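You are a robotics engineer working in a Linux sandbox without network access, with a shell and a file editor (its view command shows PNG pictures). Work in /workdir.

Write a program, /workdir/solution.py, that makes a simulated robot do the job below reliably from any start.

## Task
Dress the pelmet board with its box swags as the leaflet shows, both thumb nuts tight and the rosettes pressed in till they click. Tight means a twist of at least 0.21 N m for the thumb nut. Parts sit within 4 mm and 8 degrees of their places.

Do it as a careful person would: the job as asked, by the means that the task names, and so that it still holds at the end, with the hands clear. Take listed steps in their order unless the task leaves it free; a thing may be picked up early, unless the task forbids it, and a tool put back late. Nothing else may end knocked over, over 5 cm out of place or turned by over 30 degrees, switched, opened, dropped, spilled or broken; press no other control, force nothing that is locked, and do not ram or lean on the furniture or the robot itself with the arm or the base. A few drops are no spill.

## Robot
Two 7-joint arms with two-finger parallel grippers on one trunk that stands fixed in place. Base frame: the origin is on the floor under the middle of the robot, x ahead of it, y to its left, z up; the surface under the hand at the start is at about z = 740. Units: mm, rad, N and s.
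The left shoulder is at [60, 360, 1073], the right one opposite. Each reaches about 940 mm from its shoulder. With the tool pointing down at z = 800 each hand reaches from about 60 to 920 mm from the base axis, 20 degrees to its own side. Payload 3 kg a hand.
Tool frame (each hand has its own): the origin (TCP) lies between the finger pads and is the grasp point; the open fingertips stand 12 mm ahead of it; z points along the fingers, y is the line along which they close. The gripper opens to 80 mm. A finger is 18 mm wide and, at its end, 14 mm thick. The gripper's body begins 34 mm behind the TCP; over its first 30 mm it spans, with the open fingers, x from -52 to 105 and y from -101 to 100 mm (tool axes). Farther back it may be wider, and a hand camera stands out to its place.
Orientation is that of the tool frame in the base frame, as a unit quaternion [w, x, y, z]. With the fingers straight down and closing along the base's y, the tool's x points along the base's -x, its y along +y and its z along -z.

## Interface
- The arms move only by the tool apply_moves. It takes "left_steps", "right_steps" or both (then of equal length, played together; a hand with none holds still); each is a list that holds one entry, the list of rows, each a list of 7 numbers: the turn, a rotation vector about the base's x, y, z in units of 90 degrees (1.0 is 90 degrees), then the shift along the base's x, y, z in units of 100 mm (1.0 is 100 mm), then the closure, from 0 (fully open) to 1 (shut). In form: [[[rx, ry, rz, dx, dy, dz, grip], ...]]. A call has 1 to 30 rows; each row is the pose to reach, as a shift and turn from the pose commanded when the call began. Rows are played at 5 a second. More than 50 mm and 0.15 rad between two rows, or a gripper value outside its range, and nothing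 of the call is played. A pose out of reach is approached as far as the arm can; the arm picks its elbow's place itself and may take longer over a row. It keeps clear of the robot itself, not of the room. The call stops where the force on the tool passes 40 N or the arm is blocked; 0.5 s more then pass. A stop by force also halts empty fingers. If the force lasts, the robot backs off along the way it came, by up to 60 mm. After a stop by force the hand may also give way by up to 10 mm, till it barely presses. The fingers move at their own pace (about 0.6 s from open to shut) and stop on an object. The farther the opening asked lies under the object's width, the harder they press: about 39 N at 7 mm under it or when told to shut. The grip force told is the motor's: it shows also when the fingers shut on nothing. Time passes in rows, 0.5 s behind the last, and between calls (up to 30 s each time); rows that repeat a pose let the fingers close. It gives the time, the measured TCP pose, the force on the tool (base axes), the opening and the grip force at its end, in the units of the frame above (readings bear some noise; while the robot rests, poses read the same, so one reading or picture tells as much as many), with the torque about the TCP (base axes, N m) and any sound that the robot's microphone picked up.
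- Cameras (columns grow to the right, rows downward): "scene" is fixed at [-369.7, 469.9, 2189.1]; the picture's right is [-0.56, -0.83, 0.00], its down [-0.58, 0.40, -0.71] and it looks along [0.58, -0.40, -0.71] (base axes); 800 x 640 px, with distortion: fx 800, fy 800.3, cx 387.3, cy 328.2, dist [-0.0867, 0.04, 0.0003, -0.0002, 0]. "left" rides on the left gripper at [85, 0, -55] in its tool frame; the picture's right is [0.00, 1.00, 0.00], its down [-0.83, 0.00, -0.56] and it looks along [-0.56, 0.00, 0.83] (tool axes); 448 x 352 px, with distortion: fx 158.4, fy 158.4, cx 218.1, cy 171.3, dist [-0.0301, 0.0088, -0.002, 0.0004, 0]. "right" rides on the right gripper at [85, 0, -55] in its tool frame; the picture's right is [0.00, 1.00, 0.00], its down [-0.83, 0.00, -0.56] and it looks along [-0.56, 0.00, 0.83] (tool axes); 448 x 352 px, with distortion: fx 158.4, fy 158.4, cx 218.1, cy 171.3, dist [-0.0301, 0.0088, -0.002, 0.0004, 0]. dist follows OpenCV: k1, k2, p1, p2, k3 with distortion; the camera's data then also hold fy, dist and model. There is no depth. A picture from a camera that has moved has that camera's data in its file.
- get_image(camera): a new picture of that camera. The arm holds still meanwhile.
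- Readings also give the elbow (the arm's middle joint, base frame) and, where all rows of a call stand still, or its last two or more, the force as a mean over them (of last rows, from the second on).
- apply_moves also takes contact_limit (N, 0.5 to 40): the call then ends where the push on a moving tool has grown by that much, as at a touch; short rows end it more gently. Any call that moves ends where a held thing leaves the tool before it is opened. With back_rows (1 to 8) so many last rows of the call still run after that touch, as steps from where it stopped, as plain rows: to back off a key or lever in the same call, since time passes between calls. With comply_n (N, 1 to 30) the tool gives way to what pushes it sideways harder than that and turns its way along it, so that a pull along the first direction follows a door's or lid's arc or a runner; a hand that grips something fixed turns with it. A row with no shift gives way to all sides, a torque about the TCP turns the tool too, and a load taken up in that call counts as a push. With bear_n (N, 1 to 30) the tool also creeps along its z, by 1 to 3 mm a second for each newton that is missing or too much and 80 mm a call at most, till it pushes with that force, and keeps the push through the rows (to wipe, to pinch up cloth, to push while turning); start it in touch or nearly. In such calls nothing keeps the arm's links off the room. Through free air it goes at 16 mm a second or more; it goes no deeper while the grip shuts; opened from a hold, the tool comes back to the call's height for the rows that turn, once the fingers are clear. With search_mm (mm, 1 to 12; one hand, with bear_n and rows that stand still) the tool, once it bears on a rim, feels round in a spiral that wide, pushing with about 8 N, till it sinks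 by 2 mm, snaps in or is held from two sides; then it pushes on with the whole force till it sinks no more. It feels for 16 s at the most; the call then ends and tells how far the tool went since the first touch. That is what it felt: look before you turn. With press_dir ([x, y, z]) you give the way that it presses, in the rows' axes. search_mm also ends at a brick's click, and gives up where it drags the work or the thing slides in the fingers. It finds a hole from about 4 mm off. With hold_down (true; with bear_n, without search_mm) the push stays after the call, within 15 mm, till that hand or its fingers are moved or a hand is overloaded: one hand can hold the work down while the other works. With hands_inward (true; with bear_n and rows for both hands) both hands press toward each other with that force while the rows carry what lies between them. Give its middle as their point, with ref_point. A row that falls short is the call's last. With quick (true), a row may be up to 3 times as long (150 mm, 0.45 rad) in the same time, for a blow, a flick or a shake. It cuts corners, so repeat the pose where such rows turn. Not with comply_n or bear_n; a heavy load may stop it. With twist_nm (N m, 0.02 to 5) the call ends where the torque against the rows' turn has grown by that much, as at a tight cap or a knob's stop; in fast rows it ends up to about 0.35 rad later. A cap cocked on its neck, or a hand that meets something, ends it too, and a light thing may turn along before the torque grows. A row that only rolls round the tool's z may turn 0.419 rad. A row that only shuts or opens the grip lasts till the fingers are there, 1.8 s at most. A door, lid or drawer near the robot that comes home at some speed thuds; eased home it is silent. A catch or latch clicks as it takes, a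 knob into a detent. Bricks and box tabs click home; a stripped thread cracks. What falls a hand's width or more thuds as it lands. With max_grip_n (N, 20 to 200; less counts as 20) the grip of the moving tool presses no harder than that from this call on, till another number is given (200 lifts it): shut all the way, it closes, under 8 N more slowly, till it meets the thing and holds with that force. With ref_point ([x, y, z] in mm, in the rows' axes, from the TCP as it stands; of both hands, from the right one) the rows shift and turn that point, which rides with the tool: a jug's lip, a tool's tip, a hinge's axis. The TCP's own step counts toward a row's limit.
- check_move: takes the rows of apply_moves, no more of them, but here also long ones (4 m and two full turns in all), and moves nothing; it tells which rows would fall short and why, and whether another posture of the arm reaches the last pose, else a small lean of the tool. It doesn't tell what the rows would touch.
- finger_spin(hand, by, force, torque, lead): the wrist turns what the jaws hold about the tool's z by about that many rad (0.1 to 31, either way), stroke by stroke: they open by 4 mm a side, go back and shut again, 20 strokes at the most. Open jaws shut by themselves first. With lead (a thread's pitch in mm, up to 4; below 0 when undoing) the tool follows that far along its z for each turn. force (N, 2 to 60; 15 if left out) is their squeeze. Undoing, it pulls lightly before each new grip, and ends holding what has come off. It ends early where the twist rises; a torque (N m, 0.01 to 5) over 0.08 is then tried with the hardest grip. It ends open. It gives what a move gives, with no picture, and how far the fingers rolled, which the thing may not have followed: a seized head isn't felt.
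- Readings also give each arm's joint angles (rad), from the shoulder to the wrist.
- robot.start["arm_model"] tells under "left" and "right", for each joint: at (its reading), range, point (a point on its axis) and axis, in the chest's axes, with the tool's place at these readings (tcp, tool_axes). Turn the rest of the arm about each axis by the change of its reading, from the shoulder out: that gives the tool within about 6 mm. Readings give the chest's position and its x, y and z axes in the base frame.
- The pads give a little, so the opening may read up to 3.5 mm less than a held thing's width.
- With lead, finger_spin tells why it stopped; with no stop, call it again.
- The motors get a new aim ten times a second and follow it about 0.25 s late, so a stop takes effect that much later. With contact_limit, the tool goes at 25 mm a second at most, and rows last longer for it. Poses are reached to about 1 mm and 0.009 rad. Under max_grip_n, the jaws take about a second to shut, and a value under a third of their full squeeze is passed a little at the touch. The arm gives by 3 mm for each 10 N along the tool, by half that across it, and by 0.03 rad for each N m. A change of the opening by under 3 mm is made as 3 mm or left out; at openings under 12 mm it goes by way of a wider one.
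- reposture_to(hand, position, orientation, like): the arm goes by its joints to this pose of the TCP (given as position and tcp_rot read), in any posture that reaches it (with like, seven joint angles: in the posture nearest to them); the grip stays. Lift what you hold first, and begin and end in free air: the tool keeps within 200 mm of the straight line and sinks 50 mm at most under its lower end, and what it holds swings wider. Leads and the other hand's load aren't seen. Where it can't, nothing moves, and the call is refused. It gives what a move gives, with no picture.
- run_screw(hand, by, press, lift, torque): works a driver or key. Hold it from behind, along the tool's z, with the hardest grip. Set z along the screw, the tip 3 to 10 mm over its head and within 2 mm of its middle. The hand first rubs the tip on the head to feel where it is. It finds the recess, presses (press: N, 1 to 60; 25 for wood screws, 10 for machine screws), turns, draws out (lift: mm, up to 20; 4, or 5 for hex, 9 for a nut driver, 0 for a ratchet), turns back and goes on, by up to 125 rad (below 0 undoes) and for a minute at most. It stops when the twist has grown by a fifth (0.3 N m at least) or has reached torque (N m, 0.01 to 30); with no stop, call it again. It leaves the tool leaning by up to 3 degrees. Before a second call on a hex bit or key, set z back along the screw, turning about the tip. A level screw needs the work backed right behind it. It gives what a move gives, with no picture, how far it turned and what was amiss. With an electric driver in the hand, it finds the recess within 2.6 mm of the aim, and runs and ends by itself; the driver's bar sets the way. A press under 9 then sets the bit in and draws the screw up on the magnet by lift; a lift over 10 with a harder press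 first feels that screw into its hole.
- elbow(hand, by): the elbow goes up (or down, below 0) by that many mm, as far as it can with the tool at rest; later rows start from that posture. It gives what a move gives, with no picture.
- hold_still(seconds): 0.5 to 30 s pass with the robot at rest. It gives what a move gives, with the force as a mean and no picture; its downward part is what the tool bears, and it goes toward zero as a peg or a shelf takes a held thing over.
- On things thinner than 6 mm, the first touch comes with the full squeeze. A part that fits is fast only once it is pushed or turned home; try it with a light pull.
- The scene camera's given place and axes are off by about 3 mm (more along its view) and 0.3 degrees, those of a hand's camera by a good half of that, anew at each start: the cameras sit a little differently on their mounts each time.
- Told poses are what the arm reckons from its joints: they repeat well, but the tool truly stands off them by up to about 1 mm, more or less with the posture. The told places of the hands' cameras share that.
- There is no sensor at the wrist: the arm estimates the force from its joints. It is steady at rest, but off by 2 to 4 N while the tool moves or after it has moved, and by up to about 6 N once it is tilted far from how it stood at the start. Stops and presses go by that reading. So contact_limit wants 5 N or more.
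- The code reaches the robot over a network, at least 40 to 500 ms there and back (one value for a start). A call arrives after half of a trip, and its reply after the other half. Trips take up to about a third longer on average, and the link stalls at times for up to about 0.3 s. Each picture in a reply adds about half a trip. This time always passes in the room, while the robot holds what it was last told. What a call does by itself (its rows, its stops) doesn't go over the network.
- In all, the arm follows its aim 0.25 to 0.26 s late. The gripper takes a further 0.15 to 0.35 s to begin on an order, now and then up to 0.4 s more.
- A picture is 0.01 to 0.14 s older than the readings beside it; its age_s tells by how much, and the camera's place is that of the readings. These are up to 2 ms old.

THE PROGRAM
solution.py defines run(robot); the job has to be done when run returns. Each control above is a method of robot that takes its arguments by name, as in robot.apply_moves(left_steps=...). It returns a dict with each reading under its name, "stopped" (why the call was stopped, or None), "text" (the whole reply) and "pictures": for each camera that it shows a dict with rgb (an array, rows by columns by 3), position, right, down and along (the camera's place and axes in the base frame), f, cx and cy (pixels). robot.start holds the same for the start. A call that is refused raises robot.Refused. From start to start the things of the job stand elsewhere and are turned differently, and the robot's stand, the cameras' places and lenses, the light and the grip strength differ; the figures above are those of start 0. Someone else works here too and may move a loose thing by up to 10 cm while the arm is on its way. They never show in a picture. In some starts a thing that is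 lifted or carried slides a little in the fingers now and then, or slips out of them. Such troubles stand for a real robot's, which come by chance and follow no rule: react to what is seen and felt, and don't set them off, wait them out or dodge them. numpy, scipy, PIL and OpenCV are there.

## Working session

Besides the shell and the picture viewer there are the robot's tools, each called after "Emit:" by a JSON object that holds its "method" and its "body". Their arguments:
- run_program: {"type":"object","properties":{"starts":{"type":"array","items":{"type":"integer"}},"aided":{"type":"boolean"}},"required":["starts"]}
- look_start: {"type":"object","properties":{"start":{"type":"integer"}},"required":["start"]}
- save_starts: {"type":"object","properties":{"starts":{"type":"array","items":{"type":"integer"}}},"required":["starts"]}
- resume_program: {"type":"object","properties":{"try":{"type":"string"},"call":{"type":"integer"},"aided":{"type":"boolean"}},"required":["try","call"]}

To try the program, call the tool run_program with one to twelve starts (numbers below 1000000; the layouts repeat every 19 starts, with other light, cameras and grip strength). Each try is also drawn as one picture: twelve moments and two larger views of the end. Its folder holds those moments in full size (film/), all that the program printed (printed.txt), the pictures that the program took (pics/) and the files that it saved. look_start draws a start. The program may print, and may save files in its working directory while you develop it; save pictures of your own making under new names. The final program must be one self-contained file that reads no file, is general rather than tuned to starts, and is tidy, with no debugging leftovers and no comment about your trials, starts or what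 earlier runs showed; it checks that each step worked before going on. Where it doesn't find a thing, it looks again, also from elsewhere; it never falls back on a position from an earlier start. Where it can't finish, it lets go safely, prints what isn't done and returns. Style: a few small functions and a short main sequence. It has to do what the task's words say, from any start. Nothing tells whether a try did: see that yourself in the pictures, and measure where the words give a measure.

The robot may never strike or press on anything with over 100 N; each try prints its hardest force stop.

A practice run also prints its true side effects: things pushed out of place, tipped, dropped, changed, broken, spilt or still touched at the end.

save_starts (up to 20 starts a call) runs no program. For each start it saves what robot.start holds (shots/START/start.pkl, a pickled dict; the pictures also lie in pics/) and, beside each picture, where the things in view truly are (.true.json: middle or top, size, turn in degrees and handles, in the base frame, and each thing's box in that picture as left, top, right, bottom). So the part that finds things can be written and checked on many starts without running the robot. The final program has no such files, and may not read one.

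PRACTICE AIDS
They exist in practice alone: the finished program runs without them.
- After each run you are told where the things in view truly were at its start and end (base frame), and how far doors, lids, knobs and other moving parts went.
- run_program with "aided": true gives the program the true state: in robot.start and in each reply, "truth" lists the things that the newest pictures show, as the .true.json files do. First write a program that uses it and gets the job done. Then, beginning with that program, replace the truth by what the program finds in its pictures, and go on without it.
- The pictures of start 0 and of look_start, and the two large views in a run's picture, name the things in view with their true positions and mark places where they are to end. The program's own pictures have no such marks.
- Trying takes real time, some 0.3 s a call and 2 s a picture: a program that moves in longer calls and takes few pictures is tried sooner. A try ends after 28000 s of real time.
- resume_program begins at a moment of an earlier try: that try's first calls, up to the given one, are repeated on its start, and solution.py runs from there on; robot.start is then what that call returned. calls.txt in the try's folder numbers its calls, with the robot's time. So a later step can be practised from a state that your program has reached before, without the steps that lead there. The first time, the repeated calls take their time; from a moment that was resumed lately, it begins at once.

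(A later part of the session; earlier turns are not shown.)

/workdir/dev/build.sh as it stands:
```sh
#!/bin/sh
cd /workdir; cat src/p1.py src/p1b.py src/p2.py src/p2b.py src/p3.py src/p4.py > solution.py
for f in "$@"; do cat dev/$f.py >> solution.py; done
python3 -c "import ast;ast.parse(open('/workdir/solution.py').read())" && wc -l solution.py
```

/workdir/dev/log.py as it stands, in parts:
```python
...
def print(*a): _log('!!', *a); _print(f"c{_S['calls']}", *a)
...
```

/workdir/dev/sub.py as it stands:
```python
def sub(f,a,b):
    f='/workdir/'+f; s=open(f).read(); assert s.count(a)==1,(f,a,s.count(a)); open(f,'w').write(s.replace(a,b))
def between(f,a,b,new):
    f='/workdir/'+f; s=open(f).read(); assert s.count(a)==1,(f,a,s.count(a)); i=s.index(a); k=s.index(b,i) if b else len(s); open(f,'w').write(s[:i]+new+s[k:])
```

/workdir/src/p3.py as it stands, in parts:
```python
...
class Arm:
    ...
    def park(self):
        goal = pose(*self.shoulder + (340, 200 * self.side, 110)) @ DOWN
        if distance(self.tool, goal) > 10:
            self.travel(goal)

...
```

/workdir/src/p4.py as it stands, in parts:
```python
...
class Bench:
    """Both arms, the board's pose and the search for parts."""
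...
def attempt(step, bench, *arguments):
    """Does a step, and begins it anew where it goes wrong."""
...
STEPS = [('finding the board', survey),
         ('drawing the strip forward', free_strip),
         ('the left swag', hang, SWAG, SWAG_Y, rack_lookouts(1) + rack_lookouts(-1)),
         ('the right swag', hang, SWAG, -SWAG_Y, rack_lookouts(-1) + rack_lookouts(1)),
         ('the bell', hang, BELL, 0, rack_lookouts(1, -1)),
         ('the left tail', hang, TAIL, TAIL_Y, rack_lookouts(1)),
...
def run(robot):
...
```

```bash
cd /workdir; cat src/p1.py src/p1b.py src/p2.py src/p2b.py
```

```text
"""Dresses the pelmet board: swags, bell, tails, cover strip, thumb nuts, rosettes.

Poses are 4x4 matrices in the base frame (mm, degrees). In the frame of the board and of each
part, x points to the back, y along the board and z up.
"""
from collections import namedtuple

import cv2
import numpy as np
from numpy.linalg import inv, norm
from scipy.spatial.transform import Rotation


# ---------------------------------------------------------------- geometry

def pose(x=0.0, y=0.0, z=0.0, yaw=0.0, pitch=0.0):
    """A shift, then a pitch about y, then a yaw about the pitched z."""
    T = np.eye(4)
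    T[:3, :3] = Rotation.from_euler('YZ', [pitch, yaw], degrees=True).as_matrix()
    T[:3, 3] = x, y, z
    return T


def twist(step):
    """The pose for a shift (mm) and a rotation vector (degrees)."""
    T = pose(*step[:3])
    T[:3, :3] = Rotation.from_rotvec(step[3:], degrees=True).as_matrix()
    return T


def carry(T, points):
    return np.asarray(points, float) @ T[:3, :3].T + T[:3, 3]


def gap(start, goal):
    """The shift and the turn (degrees) from one pose to another, in base axes."""
    turn = Rotation.from_matrix(goal[:3, :3] @ start[:3, :3].T).as_rotvec(degrees=True)
    return goal[:3, 3] - start[:3, 3], turn


def distance(start, goal):
    return norm(goal[:3, 3] - start[:3, 3])


def raised(T, height):
    return pose(z=height) @ T


def heading(T):
    return np.degrees(np.arctan2(T[1, 0], T[0, 0]))


def box(xs, ys, zs=(0,)):
    return np.array([(x, y, z) for x in xs for y in ys for z in zs], float)


def ring(x, y, z, radius):
    a = np.linspace(0, 2 * np.pi, 20, endpoint=False)
    return np.c_[x + radius * np.cos(a), y + radius * np.sin(a), np.full_like(a, z)]


# ---------------------------------------------------------------- shapes

Outline = namedtuple('Outline', 'points colour sign')    # convex; sign -1 for a hole
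Kind = namedtuple('Kind', 'name shape rest')             # rest: height of its origin where it is stored


def plate_shape(length, depth, pitch):
    """The plate that a swag, tail or bell hangs by; the origin is on top, between the holes."""
    plate = box((11.2 - depth, 11.2), (-length / 2, length / 2), (0, -11.2))
    return [Outline(plate, 'red', 1)] + [Outline(ring(0, side * pitch / 2, 0, 4.3), 'lit red', -1) for side in SIDES]


def peg_shape(ys):
    levels = (0, 3.8), (7.3, 3.8), (9.5, 2.6)
    return [Outline(np.vstack([ring(0, y, z, r) for z, r in levels]), 'brown', 1) for y in ys]


def strip_shape(stud=0):
    """The origin is on top, between the round holes; studs may stand out of these."""
    bores = [np.vstack([ring(0, side * STUD_Y, 0, 4.6), ring(0, side * STUD_Y, stud, 3.7)]) for side in SIDES]
    sockets = [box((-4.2, 4.2), (-4.2, 4.2)) + (SOCKET_X, side * SOCKET_Y, 0) for side in SIDES]
    return [Outline(box((-39, 13), (-236.3, 236.3)), 'red', 1)] + [Outline(hole, 'red', -1) for hole in bores + sockets]


def rosette_shape(squash=1.0):
    """Arm, disc and button; the origin is on the arm, over its peg. A grip may squash it along y."""
    def upright(*rings):
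        return np.vstack([ring(0, -8.2, x, r)[:, [2, 0, 1]] for x, r in rings]) * (1, squash, 1)
    return [Outline(box((-45, 7.4), (-6.9 * squash, 6.9 * squash)), 'gilt', 1),
            Outline(upright((-46.6, 20.5), (-51.6, 20.5)), 'gold', 1),
            Outline(upright((-55.4, 6.4), (-57.7, 3.8)), 'red', 1)]


# The board's frame has its origin on the ledge, in the middle of the row of pegs.
SIDES = 1, -1
LEDGE_Z = 924.6                      # above the floor
PEG_YS = [side * y for y in (18, 82, 146, 184, 220) for side in SIDES]
SWAG_Y, TAIL_Y = 114, 202
STUD_X, STUD_Y = 27.3, 110
SOCKET_X, SOCKET_Y = -24.8, 202.2    # the square holes, in the strip's frame
PLATE_SEAT, STRIP_SEAT = 11, 22.3    # heights of their tops over the ledge
NUT_SEAT, ROSETTE_SEAT = 15, 4       # heights of their tops over the strip

SWAG = Kind('swag', plate_shape(104.4, 34, 64), -44.3)
TAIL = Kind('tail', plate_shape(64.4, 50, 36), -8.3)
BELL = Kind('bell', plate_shape(58, 48.4, 36), -8.3)
STRIP = Kind('cover strip', strip_shape(), -164)
NUT = Kind('thumb nut', [Outline(np.vstack([ring(0, 0, 0, 14.7), ring(0, 0, -9, 14.7)]), 'gold', 1),
                         Outline(ring(0, 0, 0, 3.8), 'lit gold', -1)], -171)
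ROSETTE = Kind('rosette', rosette_shape(), -102.3)

PAD_RIM = np.array([(6.2, 51, 12.5), (6.0, 40.2, 12.2), (2.4, 37, 7.0), (-0.5, 37, 2.9),
                    (-6.2, 39.6, -5.4), (-6.3, 47.9, -5.6), (-1.0, 55.6, 2.1)])
OPEN_PADS = [Outline(PAD_RIM * (1, side, 1), 'dark', 1) for side in SIDES]    # in the tool's frame


# ---------------------------------------------------------------- vision

# Mixes of red, green and blue that bring a colour out, and the range of tint that tells it from the rest.
COLOURS = {'red': (1, -1.3, 0), 'lit red': (1, -0.9, 0), 'gold': (0, 1, -1.3), 'lit gold': (0, 1, -0.8),
           'gilt': (-0.8, 1.6, -0.8), 'brown': (1, 0, -1.6), 'dark': (-0.3, -0.4, -0.3)}
TINTS = {'red': (0.05, 0.25), 'gold': (0, 0.12), 'gilt': (0.01, 0.06), 'brown': (-0.15, 0.1)}
LAST_ROW = 288    # the gripper's body hides the rows below

# How far a guess may be off: x, y, z in mm, then about x, y, z in degrees.
LYING = 4, 4, 1, 0.05, 0.05, 3
FIXED = 2, 2, 1, 0.05, 0.05, 0.1
SHIFTED = 3, 3, 3, 0.01, 0.01, 0.01
SEATED = 1, 1, 3, 0.5, 0.5, 1
HELD = 2, 0.4, 1, 0.5, 2, 0.7
FIRM = 0.05, 0.2, 0.05, 0.2, 0.05, 0.5

Fit = namedtuple('Fit', 'pose shares')


def camera_pose(picture):
    T = pose(*picture['position'])
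    T[:3, :3] = Rotation.from_matrix(np.transpose([picture['right'], picture['down'], picture['along']])).as_matrix()
    return T


class View:
    """A picture of a hand camera, balanced on the white body of the gripper."""

    def __init__(self, picture, eye_shift=(0, 0, 0)):
        self.to_camera = inv(pose(*eye_shift) @ camera_pose(picture))
        self.focal = np.array([picture['f'], picture['fy']])
        self.centre = np.array([picture['cx'], picture['cy']])
        self.dist = picture['dist']
        rgb = np.asarray(picture['rgb'], np.float32)
        white = rgb[310:345, 100:350].mean((0, 1))
        self.rgb = cv2.GaussianBlur(rgb / white * white.mean() / np.median(rgb[:LAST_ROW]), (0, 0), 0.6)

    def project(self, points):
        c = carry(self.to_camera, points)
        x, y = np.moveaxis(c[..., :2] / np.maximum(c[..., 2:], 1), -1, 0).clip(-2, 2)
        k1, k2, p1, p2, k3 = self.dist
        r = x * x + y * y
        bend = 1 + r * (k1 + r * (k2 + r * k3))
        return np.stack([x * bend + 2 * p1 * x * y + p2 * (r + 2 * x * x),
                         y * bend + 2 * p2 * x * y + p1 * (r + 2 * y * y)], -1) * self.focal + self.centre

    def inside(self, pixels):
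        return ((pixels > 2) & (pixels < (self.rgb.shape[1] - 3, LAST_ROW))).all(-1)

    def sample(self, pixels):
        return cv2.remap(self.rgb, pixels.astype(np.float32), None, cv2.INTER_LINEAR)

    def tint(self, points, colour):
        """How much a grid of points shows a colour, from 0 to 1, whatever the brightness."""
        pixels = self.project(points)
        rgb = self.sample(pixels)
        return np.interp(rgb @ COLOURS[colour] / (rgb.sum(-1) + 0.1), TINTS[colour], (0, 1)) * self.inside(pixels)


def silhouette(view, outline, T):
    """Points along the outline's rim as the view sees it, with their outward normals in the picture."""
    pixels = view.project(carry(T, outline.points))
    hull = cv2.convexHull(pixels.astype(np.float32), returnPoints=False)[:, 0]
    rim = []
    for a, b in zip(hull, np.roll(hull, -1)):
        count = int(np.clip(norm(pixels[b] - pixels[a]) / 4, 1, 40))
        share = (np.arange(count)[:, None] + 0.5) / count
        start, way = outline.points[a], outline.points[b] - outline.points[a]
        rim.append(np.c_[start + share * way, np.tile(way / (norm(way) + 1e-9), (count, 1))])
    points, ways = np.hsplit(np.vstack(rim), 2)
    along = view.project(carry(T, points + ways / 10)) - view.project(carry(T, points))
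    normals = along[:, ::-1] * (1, -1) / (norm(along, axis=1)[:, None] + 1e-9)
    return points, normals


def edges(view, outline, T, span):
    """Rim points, normals, and offset and contrast of the best colour edge within span pixels of each."""
    points, normals = silhouette(view, outline, T)
    pixels = view.project(carry(T, points))
    offsets = np.arange(-span - 1, span + 1.1, 0.25)
    profile = view.sample(pixels[:, None] + normals[:, None] * offsets[:, None]) @ COLOURS[outline.colour]
    drop, offsets = outline.sign * (profile[:, :-8] - profile[:, 8:]), offsets[4:-4]
    best = (drop * (1 - 0.3 * (offsets / span) ** 2)).argmax(1)
    contrast = drop[np.arange(len(best)), best] * (best > 0) * (best < len(offsets) - 1)
    crest = np.maximum(drop - 0.7 * contrast[:, None], 0) * (abs(offsets - offsets[best, None]) < 1.6)
    seen = view.inside(pixels)
    return points[seen], normals[seen], (crest @ offsets / (crest.sum(1) + 1e-9))[seen], contrast[seen]


def fit(view, shape, guess, slack):
    """Fits a shape to the colour edges; slack is how far the guess may be off (mm, degrees, own axes).

    Returns the pose and, for each outline, the share of its rim that lies on an edge.
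    """
    step, prior = np.zeros(6), np.diag(1 / np.square(slack))
    for span in (7, 7, 5, 4, 3, 2.5, 2.5, 2.5):
        T = guess @ twist(step)
        nudged = [guess @ twist(step + nudge) for nudge in np.eye(6) / 10]
        matrix, vector, shares = prior.copy(), -prior @ step, []
        for outline in shape:
            points, normals, offset, contrast = edges(view, outline, T, span)
            pixels = view.project(carry(T, points))
            slope = 10 * np.array([((view.project(carry(N, points)) - pixels) * normals).sum(1) for N in nudged])
            weight = np.clip(contrast / 0.04 - 0.5, 0, 1) / (1 + (4 * offset / span) ** 2) ** 2
            matrix += slope * weight @ slope.T
            vector += slope * weight @ offset
            shares.append(np.sum((contrast > 0.03) & (abs(offset) < 1)) / max(len(points), 10))
        step += np.linalg.solve(matrix, vector)
    return Fit(guess @ twist(step), np.array(shares))


def stencil(shape, yaw, half, cell):
    """A plan of the shape that is positive just inside its rims and negative just outside."""
    plan = np.zeros((2 * half + 1, 2 * half + 1), np.uint8)
    for outline in shape:
        corners = np.int32(16 * (carry(pose(yaw=yaw), outline.points)[:, 1::-1] / cell + half))
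        cv2.fillConvexPoly(plan, cv2.convexHull(corners), 255 * (outline.sign > 0), cv2.LINE_AA, 4)
    return np.float32(plan) - cv2.GaussianBlur(np.float32(plan), (0, 0), 2.5)


def search(view, shape, frame, xs, ys, yaws, cell=2.0):
    """Fits of a shape that lies level in an area of the frame's plane, the best first."""
    half = int(max(norm(outline.points[:, :2], axis=1).max() for outline in shape) / cell) + 8
    axes = [np.arange(min(ends) - half * cell, max(ends) + half * cell, cell) for ends in (xs, ys)]
    grid = np.stack(np.meshgrid(*axes, [0.0], indexing='ij'), -1)[:, :, 0]
    tint = np.float32(view.tint(carry(frame, grid), shape[0].colour))
    scores = np.array([cv2.matchTemplate(tint, stencil(shape, yaw, half, cell), cv2.TM_CCORR) for yaw in yaws])
    grid, best, fits = grid[half:-half, half:-half], scores.max(0), []
    for _ in range(5):
        i, k = np.unravel_index(best.argmax(), best.shape)
        guess = frame @ pose(*grid[i, k], yaw=yaws[scores[:, i, k].argmax()])
        found = fit(view, shape, guess, LYING)
        if all(distance(found.pose, other.pose) > 20 for other in fits):
            fits.append(found)
        best[norm(grid - grid[i, k], axis=-1) < 22] = -np.inf
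    return sorted(fits, key=lambda found: -found.shares.mean())
```

```bash
cd /workdir; cat src/p3.py src/p4.py
```

```text
# ---------------------------------------------------------------- arms

DOWN = np.diag([-1.0, 1.0, -1.0, 1.0])    # fingers down, closing along y, the camera nearest the robot
SAFE_Z = LEDGE_Z + 110                    # from here up, hand and load clear everything on the bench
NEAREST, EASY_REACH = 320, 700
GIVE = 0.3                                # mm that the arm yields for each newton


class Trouble(Exception):
    """A step did not work."""


class Arm:
    """One arm with its gripper and camera."""

    def __init__(self, robot, name, sounds):
        self.robot, self.name, self.side, self.sounds = robot, name, 1 if name == 'left' else -1, sounds
        start = robot.start
        self.shoulder = start['chest position'] + np.dot(start['arm_model'][name]['point'][0], start['chest axes'])
        self.closure = 0.0
        self.eye_errors = []
        self.read(start)
        self.picture = start['pictures'][name]
        self.mount = inv(camera_pose(self.picture)) @ self.tool

    def read(self, reply):
        self.reply, self.opening = reply, reply[self.name + '_opening']
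        self.tool = pose(*reply[self.name + '_position'])
        self.tool[:3, :3] = Rotation.from_quat(np.roll(reply[self.name + '_tcp_rot'], -1)).as_matrix()
        self.sounds.append(str(reply.get('heard')))

    def call(self, control, **arguments):
        self.read(getattr(self.robot, control)(**arguments))
        return self.reply.get('stopped')

    def stretch(self, goal):
        """How far the wrist has to be from the shoulder for this pose of the tool."""
        wrist = goal[:3, 3] - 207 * goal[:3, 2] - self.shoulder
        along = wrist @ goal[:3, 2]
        return np.hypot(norm(wrist - along * goal[:3, 2]) - 88, along)

    def view(self):
        """The last picture. The open pads in it show how the camera really sits."""
        if self.opening > 79.5:
            pads = fit(View(self.picture), OPEN_PADS, self.tool @ pose(*self.eye_error()), SHIFTED)
            if pads.shares.min() > 0.55:
                self.eye_errors.append((inv(self.tool) @ pads.pose)[:3, 3])
        return View(self.picture, -self.tool[:3, :3] @ self.eye_error())

    def eye_error(self):
        return np.median(self.eye_errors, axis=0) if self.eye_errors else np.zeros(3)

    def look(self):
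        self.picture = self.robot.get_image(camera=self.name)['pictures'][self.name]
        self.tool = camera_pose(self.picture) @ self.mount
        return self.view()

    def shift(self, shift=(0, 0, 0), turn=(0, 0, 0), rows=1, **options):
        """One straight move from the commanded pose; returns why it was stopped, if it was."""
        whole = np.r_[np.divide(turn, 90), np.divide(shift, 100)]
        path = [(whole * min(row / rows, 1)).tolist() + [self.closure] for row in range(1, rows + 2)]
        return self.call('apply_moves', **{self.name + '_steps': [path]}, **options)

    def move(self, goal, stride=40, **options):
        shift, turn = gap(self.tool, goal)
        rows = int(max(norm(shift) / stride, norm(turn) / 7)) + 1
        legs = rows // 29 + 1
        for _ in range(legs):
            stopped = self.shift(shift / legs, turn / legs, rows // legs + (legs > 1), **options)
            if stopped:
                raise Trouble(stopped.split(';')[0])
        if distance(self.tool, goal) > 6:
            raise Trouble(f'the {self.name} hand cannot reach')

    def creep(self, goal):
        """A slow move close to things, which ends at a touch."""
        self.move(goal, stride=5, contact_limit=10)

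    def settle(self, goal, lever=30):
        """Takes out the last half millimetre, also for points a lever's length from the fingers."""
        for _ in range(10):
            shift, turn = gap(self.tool, goal)
            if norm(shift[:2]) + lever * abs(np.radians(turn[2])) < 0.45:
                return
            self.shift(shift / 2, turn / 2)

    def sink(self, depth, force=7):
        """Goes down till it touches."""
        return self.shift((0, 0, -depth), rows=min(round(depth), 29), contact_limit=force)

    def bear(self, force, **options):
        """Presses straight down, then eases off."""
        if not self.shift(rows=8, bear_n=force, press_dir=[0, 0, -1], **options):
            self.shift((0, 0, force * GIVE))

    def travel(self, goal):
        """Goes up, across and down. A half turn goes the way that keeps the camera on the arm's own side."""
        self.rise()
        over = self.above(goal)
        if norm(gap(self.tool, over)[1]) > 135:
            self.move(self.tool @ pose(yaw=self.side * (90 if self.camera_is_near() else -90)))
        self.move(over)
        if distance(over, goal) > 0:
            self.move(goal, stride=30)

    def above(self, T):
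        """The pose at a safe height over this one, and far enough from the shoulder for the elbow to fold."""
        out = T[:2, 3] - self.shoulder[:2]
        return pose(*out * max(NEAREST / norm(out) - 1, 0), max(SAFE_Z - T[2, 3], 0)) @ T

    def camera_is_near(self):
        return self.tool[:2, 0] @ (self.tool[:2, 3] - self.shoulder[:2]) < 0

    def rise(self):
        if self.tool[2, 3] < SAFE_Z - 5:
            self.move(self.above(self.tool))

    def park(self):
        goal = pose(*self.shoulder + (340, 200 * self.side, 110)) @ DOWN
        if distance(self.tool, goal) > 10:
            self.travel(goal)

    def open(self, opening=80):
        closure = max(1 - opening / 80, 0.0)
        if closure != self.closure:
            self.closure = closure
            self.shift()


# ---------------------------------------------------------------- the bench

TRIES = 4
FRONT_X = -125        # the strip is gripped with its holes this far before the pegs
NUT_ROW_X = -195      # nuts that lie in its way wait this far before the pegs
THREAD_LEAD, THREAD_RUN = 1.25, 7.3
NUT_GRIP = pose(z=2.3) @ DOWN
TIGHT = 0.4           # N m
SLIDES = (0, 0, 0), (0, 0, 6), (0, 0, -6), (5, 0, 0), (-5, 0, 0), (0, 5, 0), (0, 0, 12), (0, 0, -12)
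TABLE_LOOKOUTS = (-130, 0), (-130, 110), (-130, -110), (-60, 0)


def rack_lookouts(*sides):
    return [(x, side * y) for x, y in ((-60, 400), (-130, 330), (-40, 520)) for side in sides]


class Bench:
    """Both arms, the board's pose and the search for parts."""

    def __init__(self, robot):
        self.sounds = []
        self.arms = [Arm(robot, name, self.sounds) for name in ('right', 'left')]
        self.board = None

    def local(self, T):
        return (inv(self.board) @ T)[:3, 3]

    def clicked(self):
        return any('snap' in sound for sound in self.sounds)

    def choose(self, grips, *places):
        """The first of the nearer arm's grips that reaches all places easily. The other arm makes way."""
        def effort(pair):
            arm, grip = pair
            return (max(EASY_REACH, *(arm.stretch(T @ grip) for T in places)),
                    max(norm(T[:3, 3] - arm.shoulder) for T in places))

        arm, grip = min(grips, key=effort)
        for other in self.arms:
            if other is not arm:
                other.park()
        return arm, grip

    def look_from(self, place):
        arm, _ = self.choose([(arm, DOWN) for arm in self.arms], place)
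        arm.open()
        arm.travel(place @ DOWN)
        return arm.look()

    def first_views(self):
        yield from [arm.view() for arm in self.arms]
        for yaw in (0, -45, 45, -90, 90):
            yield self.look_from(pose(yaw=yaw) @ pose(520, 0, SAFE_Z + 140))

    def find_board(self):
        """Finds the long red strip from afar, then the row of pegs behind it."""
        level = pose(z=LEDGE_Z + STRIP.rest)
        for view in self.first_views():
            strip = search(view, STRIP.shape[:1], level, (-200, 900), (-900, 900), np.arange(-90, 90, 3), cell=5)[0]
            if strip.shares[0] < 0.7:
                continue
            near = raised(strip.pose, LEDGE_Z - strip.pose[2, 3])
            if near[:2, 0] @ near[:2, 3] < 0:
                near = near @ pose(-26, yaw=180)
            for x in (30, -30):
                view = self.look_from(near @ pose(x, 0, 130))
                pegs = search(view, peg_shape(PEG_YS), near, (-40, 260), (-160, 160), np.arange(-30, 31))[0]
                if pegs.shares.mean() > 0.7:
                    self.board = pegs.pose
                    return
        raise Trouble('the board is not to be seen')

    def find(self, kind, lookouts, count=1):
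        """Poses of the stored parts of a kind; looks from one place after another till it sees enough."""
        for x, y in lookouts:
            view = self.look_from(self.board @ pose(x, y, 150 if abs(y) > 250 else 110))
            area = ((-260, -25), (y - 300, y + 300)) if abs(y) < 250 else ((-300, 150), np.sign(y) * np.r_[250, 700])
            yaws = [0] if kind is NUT else np.arange(-40, 41, 2 if kind is STRIP else 5)
            fits = search(view, kind.shape, raised(self.board, kind.rest), *area, yaws)
            found = [part.pose for part in fits if is_a(kind, view, part)]
            if len(found) >= count:
                return found[:count]
        raise Trouble(f'no {kind.name} is to be seen')


def is_a(kind, view, part):
    """Whether a fit is good, and better than one of the part that looks much the same."""
    if kind is TAIL or kind is BELL:
        rival = fit(view, (BELL if kind is TAIL else TAIL).shape, part.pose, LYING)
        if rival.shares[0] > part.shares[0]:
            return False
    return part.shares[0] > 0.5 and (kind is STRIP or part.shares[1:].mean() > 0.55)


def home_in(arm, kind, part, stand):
    """Looks at a part from close by (stand: the tool's pose in its frame) till it is seen to lie still."""
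    arm.travel(part @ stand)
    for _ in range(TRIES):
        view = arm.look()
        close = fit(view, kind.shape, part, LYING)
        if not is_a(kind, view, close):
            break
        if distance(close.pose, part) < 4:
            return close.pose
        part = close.pose
        arm.creep(part @ stand)
    raise Trouble(f'the {kind.name} is not where it was')


def check_placed(arm, kind, seat):
    """Rises from a part that it has let go, and sees whether that sits in its place."""
    arm.move(raised(arm.tool, 45), stride=15)
    placed = fit(arm.look(), kind.shape, seat, SEATED)
    if placed.shares[:3].mean() < 0.45 or distance(placed.pose, seat) > 3:
        raise Trouble(f'the {kind.name} does not sit in its place')


class Load:
    """A part in the fingers. If it is still held when the with block ends, it goes back the way it came."""

    def __init__(self, arm, kind, part, grip):
        self.arm, self.kind, self.shapes = arm, kind, [kind.shape]
        self.origin, self.route, self.held = part, [], inv(grip)
        self.width = np.ptp(carry(self.held, kind.shape[0].points)[:, 1])
        self.holding = False

    def __enter__(self):
        arm, grasp = self.arm, self.goal(self.origin)
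        arm.open(self.width + 16)
        if self.kind is ROSETTE:
            arm.creep(raised(grasp, 6))
            arm.sink(12, force=5)
            self.shapes.append(rosette_shape(0.6))
        else:
            arm.creep(grasp)
        self.held[::2, 3] = (inv(arm.tool) @ self.origin)[::2, 3]
        arm.open(0)
        if not self.in_fingers():
            self.release()
            raise Trouble(f'the fingers missed the {self.kind.name}')
        self.holding = True
        return self

    def __exit__(self, *_):
        if self.holding and self.in_fingers():
            for place in reversed(self.route):
                self.arm.move(self.goal(place), stride=25)
            self.set_down(self.origin)

    def carry(self, *places):
        """Lifts the part and takes it along a route, no higher than it has to go."""
        self.route = [raised(self.origin, 22)]
        self.arm.move(self.goal(self.route[0]), stride=5)
        for place in places:
            self.arm.move(self.goal(place), stride=35)
            self.route.append(place)

    def in_fingers(self):
        return max(self.width - 8, 4) < self.arm.opening < self.width + 2

    def goal(self, place):
        """The tool's pose that brings the part to a place."""
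        return place @ inv(self.held)

    def release(self):
        self.holding = False
        self.arm.open(self.width + 9)

    def set_down(self, place):
        self.arm.move(raised(self.goal(place), 16), stride=10, contact_limit=10)
        self.arm.sink(20)
        self.release()
        self.arm.move(raised(self.arm.tool, 30), stride=15)

    def measure(self, view):
        """Sees how the part lies in the fingers now. A hint of a slide is trusted less than the grip."""
        tool, fits = self.arm.tool, []
        shapes = [[o._replace(points=carry(self.held, o.points)) for o in shape] for shape in self.shapes]
        for x, z, pitch in SLIDES if self.in_fingers() else ():
            fits += [(fit(view, shape, tool @ pose(x, 0, z, pitch=pitch), HELD), shape) for shape in shapes]
            best, shape = max(fits, key=lambda pair: pair[0].shares.sum())
            if best.shares[0] > 0.4 and best.shares[0] + best.shares[1:].max() > 1.3:
                slide = norm(carry(best.pose, shape[0].points) - carry(tool, shape[0].points), axis=1).max()
                if slide < 2.5 and self.kind is not STRIP:
                    best = fit(view, shape, tool, FIRM)
                self.held = inv(tool) @ best.pose @ self.held
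                return
        raise Trouble(f'the {self.kind.name} is no longer as it was gripped')

    def height_over(self, seat, span):
        """Of the higher one of two points a span to either side of the origin."""
        return carry(inv(seat) @ self.arm.tool @ self.held, box([0], (-span, span)))[:, 2].max()

    def put_on(self, locate, engage, span=0):
        """Measures part and seat from the route's end and lowers the part, which engages that far over its seat."""
        arm = self.arm
        for _ in range(TRIES):
            view = arm.look()
            self.measure(view)
            seat = locate(view)
            arm.move(raised(self.goal(seat), engage + 8), stride=10, contact_limit=10)
            arm.move(raised(self.goal(seat), engage + 3), stride=3)
            arm.settle(raised(self.goal(seat), engage + 3), 4 + 1.5 * span)
            if self.lower(seat, engage, span):
                return seat
            arm.move(raised(self.goal(seat), engage + 12), stride=5)
            arm.move(self.goal(self.route[-1]), stride=15)
        raise Trouble(f'the {self.kind.name} does not go on')

    def lower(self, seat, engage, span):
        """Lowers the part, feeling round for the way where it rests on a rim. Returns whether it went on."""
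        level = engage - 7 if self.kind is STRIP else -3
        self.arm.sink(self.height_over(seat, 0) - level, force=11)
        if self.kind is not STRIP and self.height_over(seat, 0) > 3.5:
            self.arm.bear(8, search_mm=3)
        if span:
            self.measure(self.arm.look())
        return self.height_over(seat, span) < max(level, 0) + 3.5


# ---------------------------------------------------------------- the steps

def plate_grips(bench, kind):
    """Across the plate's depth, beside the stud that stands behind a swag; or leaning, for a long reach."""
    middle = kind.shape[0].points[:, 0].mean()
    aside = 24 if kind is SWAG else 0
    grips = [(arm, pose(middle, aside * arm.side, 5, yaw=-90 * arm.side) @ DOWN) for arm in bench.arms]
    if kind is BELL:
        grips += [(arm, pose(middle + 4, 0, 6, yaw=180, pitch=-25) @ DOWN) for arm in bench.arms]
    return grips


def hang(bench, kind, y, lookouts):
    """Takes a swag, tail or bell off its rack and hangs it on the two pegs around y."""
    def locate(view):
        pegs = fit(view, peg_shape([peg for peg in PEG_YS if abs(peg - y) < 40]), bench.board, FIXED)
        return (pegs.pose if pegs.shares.max() > 0.6 else bench.board) @ pose(0, y, PLATE_SEAT)

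    part, = bench.find(kind, lookouts)
    seat = bench.board @ pose(0, y, PLATE_SEAT)
    arm, grip = bench.choose(plate_grips(bench, kind), part, seat)
    part = home_in(arm, kind, part, raised(grip, 45))
    way_out = [part @ pose(-6, 0, 25), part @ pose(-6, -190 * np.sign(bench.local(part)[1]), 25)]
    if kind is not SWAG:
        way_out = [part @ pose(-68, 0, 25), seat @ pose(-58, 0, 10)]
    with Load(arm, kind, part, grip) as load:
        load.carry(*way_out, seat @ pose(-42, 0, 26))
        seat = load.put_on(locate, engage=11, span=18)
        load.release()
    check_placed(arm, kind, seat)


def grip_nut(bench, nut, *places):
    """Comes close to a nut, and picks the grip whose fingers find bare table beside it."""
    def clutter(yaw):
        prints = box(np.arange(-12, 13, 3), np.r_[-40:-20:3, 22:42:3], [-5])
        return np.mean(view.tint(carry(nut @ pose(yaw=yaw), prints)[None], 'brown') ** 3) + abs(yaw) / 2000

    arm, grip = bench.choose([(arm, NUT_GRIP) for arm in bench.arms], nut, *places)
    nut = home_in(arm, NUT, nut, raised(grip, 45))
    view = arm.view()
    nut = bench.board @ pose(*bench.local(nut), yaw=min(range(-45, 46, 15), key=clutter))
    arm.move(nut @ raised(grip, 45))
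    return Load(arm, NUT, nut, grip)


def clear_nuts(bench, strip_y):
    """Moves the nuts out of the way of the strip, and of the hand that draws and grips it."""
    for _ in range(TRIES):
        nuts = bench.find(NUT, TABLE_LOOKOUTS, 2)
        spots = [bench.local(nut) for nut in nuts]
        blocking = [i for i, (x, y, _) in enumerate(spots) if x > NUT_ROW_X + 12 or abs(y - strip_y) < 100]
        if not blocking:
            return
        here, other = spots[blocking[0]], spots[1 - blocking[0]]
        free = [np.array([NUT_ROW_X, strip_y + y, NUT.rest]) for y in (125, -125, 190, -190)]
        spot = min(free, key=lambda spot: norm(spot - here) + 1000 * (norm(spot - other) < 60))
        place = bench.board @ pose(*spot)
        with grip_nut(bench, nuts[blocking[0]], place) as load:
            load.carry(raised(place, 22))
            load.set_down(place)
    raise Trouble('the nuts stay in the way of the strip')


def draw_forward(bench, strip):
    """Hooks the open fingers behind the strip and draws it along its battens."""
    arm, hook = bench.choose([(arm, pose(13, 0, 9.4, pitch=-35) @ DOWN) for arm in bench.arms], strip)
    arm.open()
    strip = home_in(arm, STRIP, strip, pose(-50, 0, 65) @ DOWN)
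    arm.move(strip @ pose(-25, 0, 20) @ hook, stride=20)
    arm.creep(strip @ pose(3, 0, 12) @ hook)
    arm.creep(strip @ pose(9) @ hook)
    end = bench.board @ pose(FRONT_X, bench.local(strip)[1], STRIP.rest)
    try:
        arm.move(end @ pose(5) @ hook, stride=4, contact_limit=20)
    finally:
        arm.move(arm.tool @ inv(hook) @ pose(3, 0, 20) @ hook, stride=10)
        arm.move(end @ pose(5, 0, 50) @ DOWN)


def free_strip(bench):
    """Brings the strip so far from the board that the hand can grip it under the hung parts."""
    for _ in range(TRIES):
        strip, = bench.find(STRIP, TABLE_LOOKOUTS)
        clear_nuts(bench, bench.local(strip)[1])
        if bench.local(strip)[0] < FRONT_X + 3 and abs(heading(inv(bench.board) @ strip)) < 2.5:
            return strip
        draw_forward(bench, strip)
    raise Trouble('the strip does not come forward')


def strip_grip(bench):
    """Across the strip, off its middle so that the hand passes beside the bell."""
    grips = [(arm, pose(-13, 60 * arm.side, 3.4, yaw=-90 * arm.side) @ DOWN) for arm in bench.arms]
    return bench.choose(grips, bench.board @ pose(STUD_X, 0, STRIP_SEAT))


def survey(bench):
    """Finds the board, and measures it as the hand that will lay the strip on its studs sees it."""
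    bench.find_board()
    arm, grip = strip_grip(bench)
    arm.travel(bench.board @ pose(-10, 0, 70) @ grip)
    pegs = fit(arm.look(), peg_shape(PEG_YS), bench.board, FIXED[:5] + (0.5,))
    if np.sum(pegs.shares > 0.7) < 4:
        raise Trouble('the pegs are not to be seen')
    bench.board = pegs.pose


def lay_strip(bench):
    """Threads the strip onto both studs, aiming a little to either side after a miss, and lets it down."""
    strip = free_strip(bench)
    seat = bench.board @ pose(STUD_X, 0, STRIP_SEAT)
    aims = (seat @ pose(y=y) for y in (0, -1, 1, 0))
    arm, grip = strip_grip(bench)
    strip = home_in(arm, STRIP, strip, pose(-12, 0, 40) @ grip)
    with Load(arm, STRIP, strip, grip) as load:
        load.carry(strip @ pose(-8, 0, 35), seat @ pose(-160, 0, 42), seat @ pose(-20, 0, 42))
        load.put_on(lambda view: next(aims), engage=26, span=STUD_Y)
        arm.sink(load.height_over(seat, 0) + 1, force=11)
        load.release()
    check_placed(arm, STRIP, seat)


def see_strip(bench, view):
    """The pose of the strip on its studs."""
    strip = fit(view, strip_shape(stud=13.5), bench.board @ pose(STUD_X, 0, STRIP_SEAT), FIXED[:5] + (0.3,))
    if strip.shares[0] < 0.4:
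        raise Trouble('the strip is not to be seen on the board')
    return strip.pose


def set_nut(bench, side):
    """Slips a nut over the plain end of a stud."""
    start = pose(0, side * STUD_Y, NUT_SEAT + THREAD_RUN)
    seat = bench.board @ pose(STUD_X, 0, STRIP_SEAT) @ start
    nut, = bench.find(NUT, TABLE_LOOKOUTS)
    with grip_nut(bench, nut, seat) as load:
        foot = bench.board @ pose(-115, bench.local(nut)[1].clip(-STUD_Y, STUD_Y), NUT.rest + 22)
        load.carry(foot, raised(foot, seat[2, 3] + 28 - foot[2, 3]), raised(seat, 28))
        seat = load.put_on(lambda view: see_strip(bench, view) @ start, engage=6)
        load.release()
    check_placed(load.arm, NUT, seat)


def tighten(bench, side):
    """Spins the nut down its stud, stroke by stroke, till the wrist feels it tight."""
    seat = bench.board @ pose(STUD_X, side * STUD_Y, STRIP_SEAT + NUT_SEAT)
    arm, grip = bench.choose([(arm, NUT_GRIP) for arm in bench.arms], seat)
    arm.open(46)
    arm.travel(raised(seat @ grip, 50))
    view = arm.look()
    nut = max((fit(view, NUT.shape, raised(seat, height), SEATED) for height in (0, THREAD_RUN)),
              key=lambda found: found.shares.mean())
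    if not is_a(NUT, view, nut):
        raise Trouble('the thumb nut is not on its stud')
    axis = bench.board @ pose(*bench.local(nut.pose)) @ grip
    arm.creep(axis)
    for _ in range(6):
        stopped = arm.call('finger_spin', hand=arm.name, by=31, lead=THREAD_LEAD, torque=TIGHT, force=15)
        arm.closure = 1 - arm.opening / 80
        if stopped:
            break
        arm.move(raised(axis, arm.tool[2, 3] - axis[2, 3]))
    check_placed(arm, NUT, seat)
    if 'torque' not in str(stopped):
        raise Trouble('the thumb nut does not get tight')


def set_rosette(bench, side):
    """Takes a rosette by its arm and sets its peg into a square hole of the strip."""
    socket = pose(SOCKET_X, side * SOCKET_Y, ROSETTE_SEAT)
    seat = bench.board @ pose(STUD_X, 0, STRIP_SEAT) @ socket
    part, = bench.find(ROSETTE, rack_lookouts(-1, 1))
    grips = [(arm, pose(1.8, 0, -2.8, pitch=lean) @ pose(z=12) @ DOWN) for lean in (0, -6) for arm in bench.arms]
    arm, grip = bench.choose(grips, part, seat)
    part = home_in(arm, ROSETTE, part, raised(grip, 50))
    with Load(arm, ROSETTE, part, grip) as load:
        bench.sounds.clear()
        load.carry(raised(part, seat[2, 3] + 40 - part[2, 3]), seat @ pose(-10, -30 * side, 40))
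        seat = load.put_on(lambda view: see_strip(bench, view) @ socket, engage=10)
        load.release()
    check_placed(arm, ROSETTE, seat)


def press_rosette(bench, side):
    """Presses on the rosette's arm with the shut fingertips, ever harder, till it clicks."""
    if bench.clicked():
        return
    seat = bench.board @ pose(STUD_X + SOCKET_X, side * SOCKET_Y, STRIP_SEAT + ROSETTE_SEAT)
    arm, tips = bench.choose([(arm, pose(z=12) @ DOWN) for arm in bench.arms], seat)
    arm.travel(raised(seat @ tips, 30))
    arm.open(0)
    arm.creep(raised(seat @ tips, 7))
    arm.sink(10, force=5)
    for force in (12, 18, 27):
        if not bench.clicked():
            arm.bear(force)
    check_placed(arm, ROSETTE, seat)
    if not bench.clicked():
        raise Trouble('the rosette does not click in')


def attempt(step, bench, *arguments):
    """Does a step, and begins it anew where it goes wrong."""
    for tries_left in reversed(range(TRIES)):
        try:
            return step(bench, *arguments)
        except Trouble as trouble:
            print(f'{trouble}; {tries_left} more tries')
            if not tries_left:
                raise


STEPS = [('finding the board', survey),
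         ('drawing the strip forward', free_strip),
         ('the left swag', hang, SWAG, SWAG_Y, rack_lookouts(1) + rack_lookouts(-1)),
         ('the right swag', hang, SWAG, -SWAG_Y, rack_lookouts(-1) + rack_lookouts(1)),
         ('the bell', hang, BELL, 0, rack_lookouts(1, -1)),
         ('the left tail', hang, TAIL, TAIL_Y, rack_lookouts(1)),
         ('the right tail', hang, TAIL, -TAIL_Y, rack_lookouts(-1)),
         ('the cover strip', lay_strip),
         ('the right thumb nut', set_nut, -1),
         ('tightening it', tighten, -1),
         ('the left thumb nut', set_nut, 1),
         ('tightening it', tighten, 1),
         ('the left rosette', set_rosette, 1),
         ('pressing it in', press_rosette, 1),
         ('the right rosette', set_rosette, -1),
         ('pressing it in', press_rosette, -1)]


def run(robot):
    bench = Bench(robot)
    for number, (_, step, *arguments) in enumerate(STEPS):
        try:
            attempt(step, bench, *arguments)
        except (Trouble, robot.Refused) as trouble:
            print(f'Gave up: {trouble}. Not done:', ', '.join(name for name, *_ in STEPS[number:]))
            break
    for arm in bench.arms:
        arm.park()
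```

```bash
cd /workdir; cat dev/log.py; cat dev/drop.py; cat dev/x22.py; cat dev/sub.py; cat dev/vt.py; cat dev/show.py; ls runs | tail -20
```

```text
# ================= development logging (not part of the final program) =================
import pickle, sys
np.set_printoptions(suppress=True, precision=2, linewidth=200)
_LOG = open('log.txt', 'w', buffering=1)
_print = print
def _log(*a): _print(*a, file=_LOG)
_S = {'n': 0, 'bench': None, 'calls': 0, 'truth': {}}
def _six(T): return np.r_[T[:3, 3], Rotation.from_matrix(T[:3, :3]).as_rotvec(degrees=True)]
def _loc(T):
    b = _S['bench']
    return _six(T if b is None or b.board is None else inv(b.board) @ T)
_call, _view, _fit, _attempt, _binit, _search = Arm.call, Arm.view, fit, attempt, Bench.__init__, search
def _Bench(self, robot):
    _binit(self, robot); _S['bench'] = self; _truth(self.arms[0], robot.start)
Bench.__init__ = _Bench
def call(self, control, **a):
    r = _call(self, control, **a); _S['calls'] += 1
    l = self.reply; who = sys._getframe(2).f_code.co_name
    q = l[self.name + '_joint angles']
    if q[3] > 3.0: _log(f"      q c{_S['calls']} {who}", np.array(q), _loc(self.tool)[:3])
    if r or l.get('heard') or control == 'finger_spin' or who in ('sink', 'open', 'bear'):
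        _log(f"  c{_S['calls']} t{l['clock']:.0f} {self.name[0]} {who}/{control[:6]}", _loc(self.tool @ DOWN), 'F', l[self.name + '_force'], 'o', self.opening, l.get('heard') or '', (r or '').replace('the force on the tool changed by as much as was asked', 'touch').replace('stopped in ', '').split(';')[0][:110], l.get('fingers rolled') or '')
    return r
def _truth(self, l):
    for t in l.get('truth', []):
        old = _S['truth'].setdefault(t['name'], [])
        c = np.r_[t['centre'], t['yaw'], t['tilt']]
        if not any(norm(o[:3] - c[:3]) < 1.5 and abs(o[4] - c[4]) < 1.5 for o in old):
            old.append(c)
            if _S['calls'] > 1: _log('      TRUTH', t['name'], c, 'tool', self.tool[:3, 3])
Arm.call = call
def look(self):
    l = self.robot.get_image(camera=self.name); _S['calls'] += 1
    self.picture = l['pictures'][self.name]; old = self.tool
    self.tool = camera_pose(self.picture) @ self.mount
    if distance(old, self.tool) > 1.2: _log('      drift', _six(inv(old) @ self.tool))
    self.truth = l.get('truth'); _truth(self, l)
    return self.view()
Arm.look = look
def view(self):
    v = _view(self); _S['n'] += 1; v.n = _S['n']
    pickle.dump(dict(pic=self.picture, tool=self.tool, err=self.eye_error(), hand=self.name, opening=self.opening, board=_S['bench'].board, truth=getattr(self, 'truth', None)), open(f'v{v.n:03d}.pkl', 'wb'))
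    return v
Arm.view = view
def fit(view, shape, guess, slack):
    f = _fit(view, shape, guess, slack); who = sys._getframe(1).f_code.co_name
    if who == '<listcomp>': who = 'measure'
    if who == '<genexpr>': who = 'onstud'
    if slack is FIRM: who = 'firm'
    if who not in ('search', 'view', 'is_a', 'firm'):
        _log(f"  c{_S['calls']} v{view.n} {who}", 'at', _loc(f.pose) if who not in ('measure', 'firm') else '', 'moved', _six(inv(guess) @ f.pose), f.shares)
        _S.setdefault('fits', []).append((view.n, who, [tuple(o) for o in shape], guess, slack, f.pose)); pickle.dump(_S['fits'], open('fits.pkl', 'wb'))
    return f
def search(view, shape, *a, **k):
    r = _search(view, shape, *a, **k)
    _log(f"  c{_S['calls']} v{view.n} search", ' | '.join(f'{_loc(f.pose)[[0, 1, 5]].round(1)} {f.shares.round(1)}' for f in r[:3]))
    return r
def attempt(step, bench, *a):
    _log('==', step.__name__, [getattr(x, 'name', x) for x in a[:2]], 'call', _S['calls'])
    r = _attempt(step, bench, *a)
    if step is survey: _log('   board', _six(bench.board), 'eye', [arm.eye_error() for arm in bench.arms])
    return r
def print(*a): _log('!!', *a); _print(f"c{_S['calls']}", *a)
_measure = Load.measure
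def measure(self, view):
    _S.setdefault('held', []).append((view.n, self.kind.name, self.arm.name, self.held.copy(), self.arm.opening)); pickle.dump(_S['held'], open('held.pkl', 'wb'))
    return _measure(self, view)
Load.measure = measure


# ================= drop injector (experiments only) =================
import zlib
_D = {'plan': {}, 'rng': None, 'key': None}
def _dump(tag):
    for arm in _S['bench'].arms[:1]:
        l = arm.robot.get_image(camera='scene'); _S['calls'] += 1
        for t in l.get('truth', []):
            c = carry(inv(_S['bench'].board), t['centre'])
            if t['name'] == tag and c[2] < -95: _log('   DROPPED', tag, c.round(0), 'yaw', round((t['yaw'] + 90 - heading(_S['bench'].board) + 180) % 360 - 180), 'tilt', t['tilt'], t['foot_top_z'])
_carry = Load.carry
def _drop_carry(self, *places):
    n = _D['plan'].get(self.kind.name, 0)
    if not n or len(places) < 2: return _carry(self, *places)
    _D['plan'][self.kind.name] -= 1
    pts = [raised(self.origin, 22)] + list(places)
    lens = [distance(a, b) for a, b in zip(pts, pts[1:])]
    s = _D['rng'].uniform(0.03, 1) * sum(lens); k = 0
    while s > lens[k]: s -= lens[k]; k += 1
    _carry(self, *places[:k])
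    arm = self.arm; shift, turn = gap(arm.tool, self.goal(pts[k + 1])); rows = int(norm(shift) / 35) + 1
    whole = np.r_[turn / 90, shift / 100]; at = int(s / lens[k] * rows); loose = 1 - min(self.width + 14, 80) / 80
    path = [(whole * min(r, at + 2, rows) / rows).tolist() + [loose if r > at else 1.0] for r in range(1, at + 5)]
    arm.call('apply_moves', **{arm.name + '_steps': [path]})
    arm.call('hold_still', seconds=1.5)
    _log('   DROP', self.kind.name, 'near', _loc(arm.tool @ self.held)[:3].round(0), 'call', _S['calls'])
    arm.closure = loose; arm.open(0)
    raise Trouble('the held thing left the tool')
Load.carry = _drop_carry
def _seed(robot): _D['rng'] = np.random.default_rng(zlib.crc32(np.asarray(robot.start['pictures']['right']['position']).tobytes()))


# ================= drop injector (experiments only) =================
import zlib
_D = {'plan': {}, 'rng': None, 'key': None}
def _dump(tag):
    for arm in _S['bench'].arms[:1]:
        l = arm.robot.get_image(camera='scene'); _S['calls'] += 1
        for t in l.get('truth', []):
            c = carry(inv(_S['bench'].board), t['centre'])
            if t['name'] == tag and c[2] < -95: _log('   DROPPED', tag, c.round(0), 'yaw', round((t['yaw'] + 90 - heading(_S['bench'].board) + 180) % 360 - 180), 'tilt', t['tilt'], t['foot_top_z'])
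_carry = Load.carry
def _drop_carry(self, *places):
    n = _D['plan'].get(self.kind.name, 0)
    if not n or len(places) < 2: return _carry(self, *places)
    _D['plan'][self.kind.name] -= 1
    pts = [raised(self.origin, 22)] + list(places)
    lens = [distance(a, b) for a, b in zip(pts, pts[1:])]
    s = _D['rng'].uniform(0.03, 1) * sum(lens); k = 0
    while s > lens[k]: s -= lens[k]; k += 1
    _carry(self, *places[:k])
    arm = self.arm; shift, turn = gap(arm.tool, self.goal(pts[k + 1])); rows = int(norm(shift) / 35) + 1
    whole = np.r_[turn / 90, shift / 100]; at = int(s / lens[k] * rows); loose = 1 - min(self.width + 14, 80) / 80
    path = [(whole * min(r, at + 2, rows) / rows).tolist() + [loose if r > at else 1.0] for r in range(1, at + 5)]
    arm.call('apply_moves', **{arm.name + '_steps': [path]})
    arm.call('hold_still', seconds=1.5)
    _log('   DROP', self.kind.name, 'near', _loc(arm.tool @ self.held)[:3].round(0), 'call', _S['calls'])
    arm.closure = loose; arm.open(0)
    raise Trouble('the held thing left the tool')
Load.carry = _drop_carry
def _seed(robot): _D['rng'] = np.random.default_rng(zlib.crc32(np.asarray(robot.start['pictures']['right']['position']).tobytes()))


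def _looks(bench, ys):
    for y in ys:
        for x, z in ((-130, 130), (-230, 110)):
            try: bench.look_from(bench.board @ pose(x, y, z))
            except Trouble: pass

def run(robot):
    _seed(robot); bench = Bench(robot)
    for _, step, *a in STEPS[:2]: attempt(step, bench, *a)
    _D['plan'] = {'swag': 2, 'rosette': 2}
    for _, step, *a in STEPS[2:4]:
        try: step(bench, *a)
        except Trouble as t: _log('trouble', t)
    _looks(bench, (330, 200, 0, -200, -330))
    _dump('sample swag')
def sub(f,a,b):
    f='/workdir/'+f; s=open(f).read(); assert s.count(a)==1,(f,a,s.count(a)); open(f,'w').write(s.replace(a,b))
def between(f,a,b,new):
    f='/workdir/'+f; s=open(f).read(); assert s.count(a)==1,(f,a,s.count(a)); i=s.index(a); k=s.index(b,i) if b else len(s); open(f,'w').write(s[:i]+new+s[k:])
import sys,pickle,glob,numpy as np,cv2
np.set_printoptions(suppress=True,precision=2,linewidth=170)
sys.path.insert(0,'/workdir/dev')
from mont import mont,load,bright
src=''.join(open(f'/workdir/src/{n}.py').read() for n in ('p1','p1b','p2','p2b') if glob.glob(f'/workdir/src/{n}.py'))
exec(src)
def tcp(state,h):
    T=pose(*state[h+'_position']); q=state[h+'_tcp_rot']; T[:3,:3]=Rotation.from_quat([*q[1:],q[0]]).as_matrix(); return T
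def six(T): return np.r_[T[:3,3],Rotation.from_matrix(T[:3,:3]).as_rotvec(degrees=True)]
def overlay(view,items,sc=3,crop=True,pad=25,lab='',chan=None,size=None):
    im=(np.clip(view.rgb/1.7,0,1)**0.8*255).astype(np.uint8)
    if chan is not None:
        c=view.rgb@np.array(COLOURS[chan]); im=np.repeat(np.clip(128+c*200,0,255).astype(np.uint8)[...,None],3,2)
    pts=[]
    for shape,T in items:
        for o in shape:
            p,n,off,c=edges(view,o,T,2.5); px=view.project(carry(T,p)); pts.append(np.c_[px,(c>0.03)&(abs(off)<1)])
    pts=np.vstack(pts) if pts else np.zeros((0,3))
    x0,y0,x1,y1=0,0,448,300
    if crop and len(pts):
        x0,y0=np.maximum(pts[:,:2].min(0)-pad,0).astype(int); x1,y1=np.minimum(pts[:,:2].max(0)+pad,(448,300)).astype(int)
    if size: sc=min(size[0]/(x1-x0),size[1]/(y1-y0))
    im=cv2.resize(im[y0:y1,x0:x1],None,fx=sc,fy=sc,interpolation=cv2.INTER_CUBIC)
    for u,v,ok in pts:
        cv2.circle(im,(int(round(((u-x0+.5)*sc-.5)*16)),int(round(((v-y0+.5)*sc-.5)*16))),18,(0,255,0) if ok else (0,160,255),-1,cv2.LINE_AA,4)
    im=im[::-1,::-1].copy(); cv2.putText(im,lab,(4,14),0,0.45,(255,255,0),1)
    return im
def start(n): return pickle.load(open(f'/workdir/shots/{n}/start.pkl','rb'))

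def rundir(r):
    g=glob.glob(f'/workdir/runs/{r}') or glob.glob(f'/workdir/runs/{r}_*'); return g[0]
def vload(r,n):
    d=pickle.load(open(f'{rundir(r)}/v{n:03d}.pkl','rb')); v=View(d['pic'],-d['tool'][:3,:3]@d['err']); v.tool=d['tool']; v.d=d; v.n=n; return v
def fits_of(r): return [(n,who,[Outline(*o) for o in sh],g,sl,p) for n,who,sh,g,sl,p in pickle.load(open(f'{rundir(r)}/fits.pkl','rb'))]
def grid(ims,cols,name):
    h=max(i.shape[0] for i in ims); w=max(i.shape[1] for i in ims); rows=(len(ims)+cols-1)//cols
    out=np.zeros((rows*h,cols*w,3),np.uint8)
    for k,i in enumerate(ims): out[k//cols*h:k//cols*h+i.shape[0],k%cols*w:k%cols*w+i.shape[1]]=i
    cv2.imwrite(f'/workdir/view/{name}.png',out[...,::-1])
def show(r,ns,name='a',cols=2,size=(700,480),crop=True,chan=None,first=True):
    F=fits_of(r); ims=[]
    for n in ns:
        v=vload(r,n); items=[];seen=set()
        for m,who,sh,g,sl,p in F:
            if m==n and not (first and who in seen): items.append((sh,p)); seen.add(who)
        ims.append(overlay(v,items,crop=crop and bool(items),lab=f'{r} v{n}',size=size,chan=chan))
    grid(ims,cols,name)
import sys; sys.path.insert(0,'/workdir/dev')
from vt import *
a=sys.argv[1:]; kw={}
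while '=' in a[-1]:
    k,v=a.pop().split('='); kw[k]=eval(v)
show(a[0],[int(x) for x in a[1:]],**kw)
039_start118
039_start119
039_start120
039_start121
039_start129
040_start0
040_start1
040_start13
040_start2
040_start3
040_start5
040_start6
040_start9
041_start9
042_start0
042_start1
042_start2
042_start5
042_start6
042_start9
```

```bash
cd /workdir; python3 - <<'E'
import sys; sys.path.insert(0,'dev')
from sub import *
between('src/p4.py',"def run(robot):",None,'''def run(robot):
    bench = Bench(robot)
    for number, (_, step, *arguments) in enumerate(STEPS):
        try:
            attempt(step, bench, *arguments)
        except (Trouble, robot.Refused) as trouble:
            print(f'Gave up: {trouble}. Not done:', ', '.join(name for name, *_ in STEPS[number:]))
            break
    for arm in bench.arms:
        with suppress(Trouble, robot.Refused):
            arm.park()
''')
sub('src/p1.py',"from collections import namedtuple\n","from collections import namedtuple\nfrom contextlib import suppress\n")
E
dev/build.sh log
```

```text
917 solution.py
```

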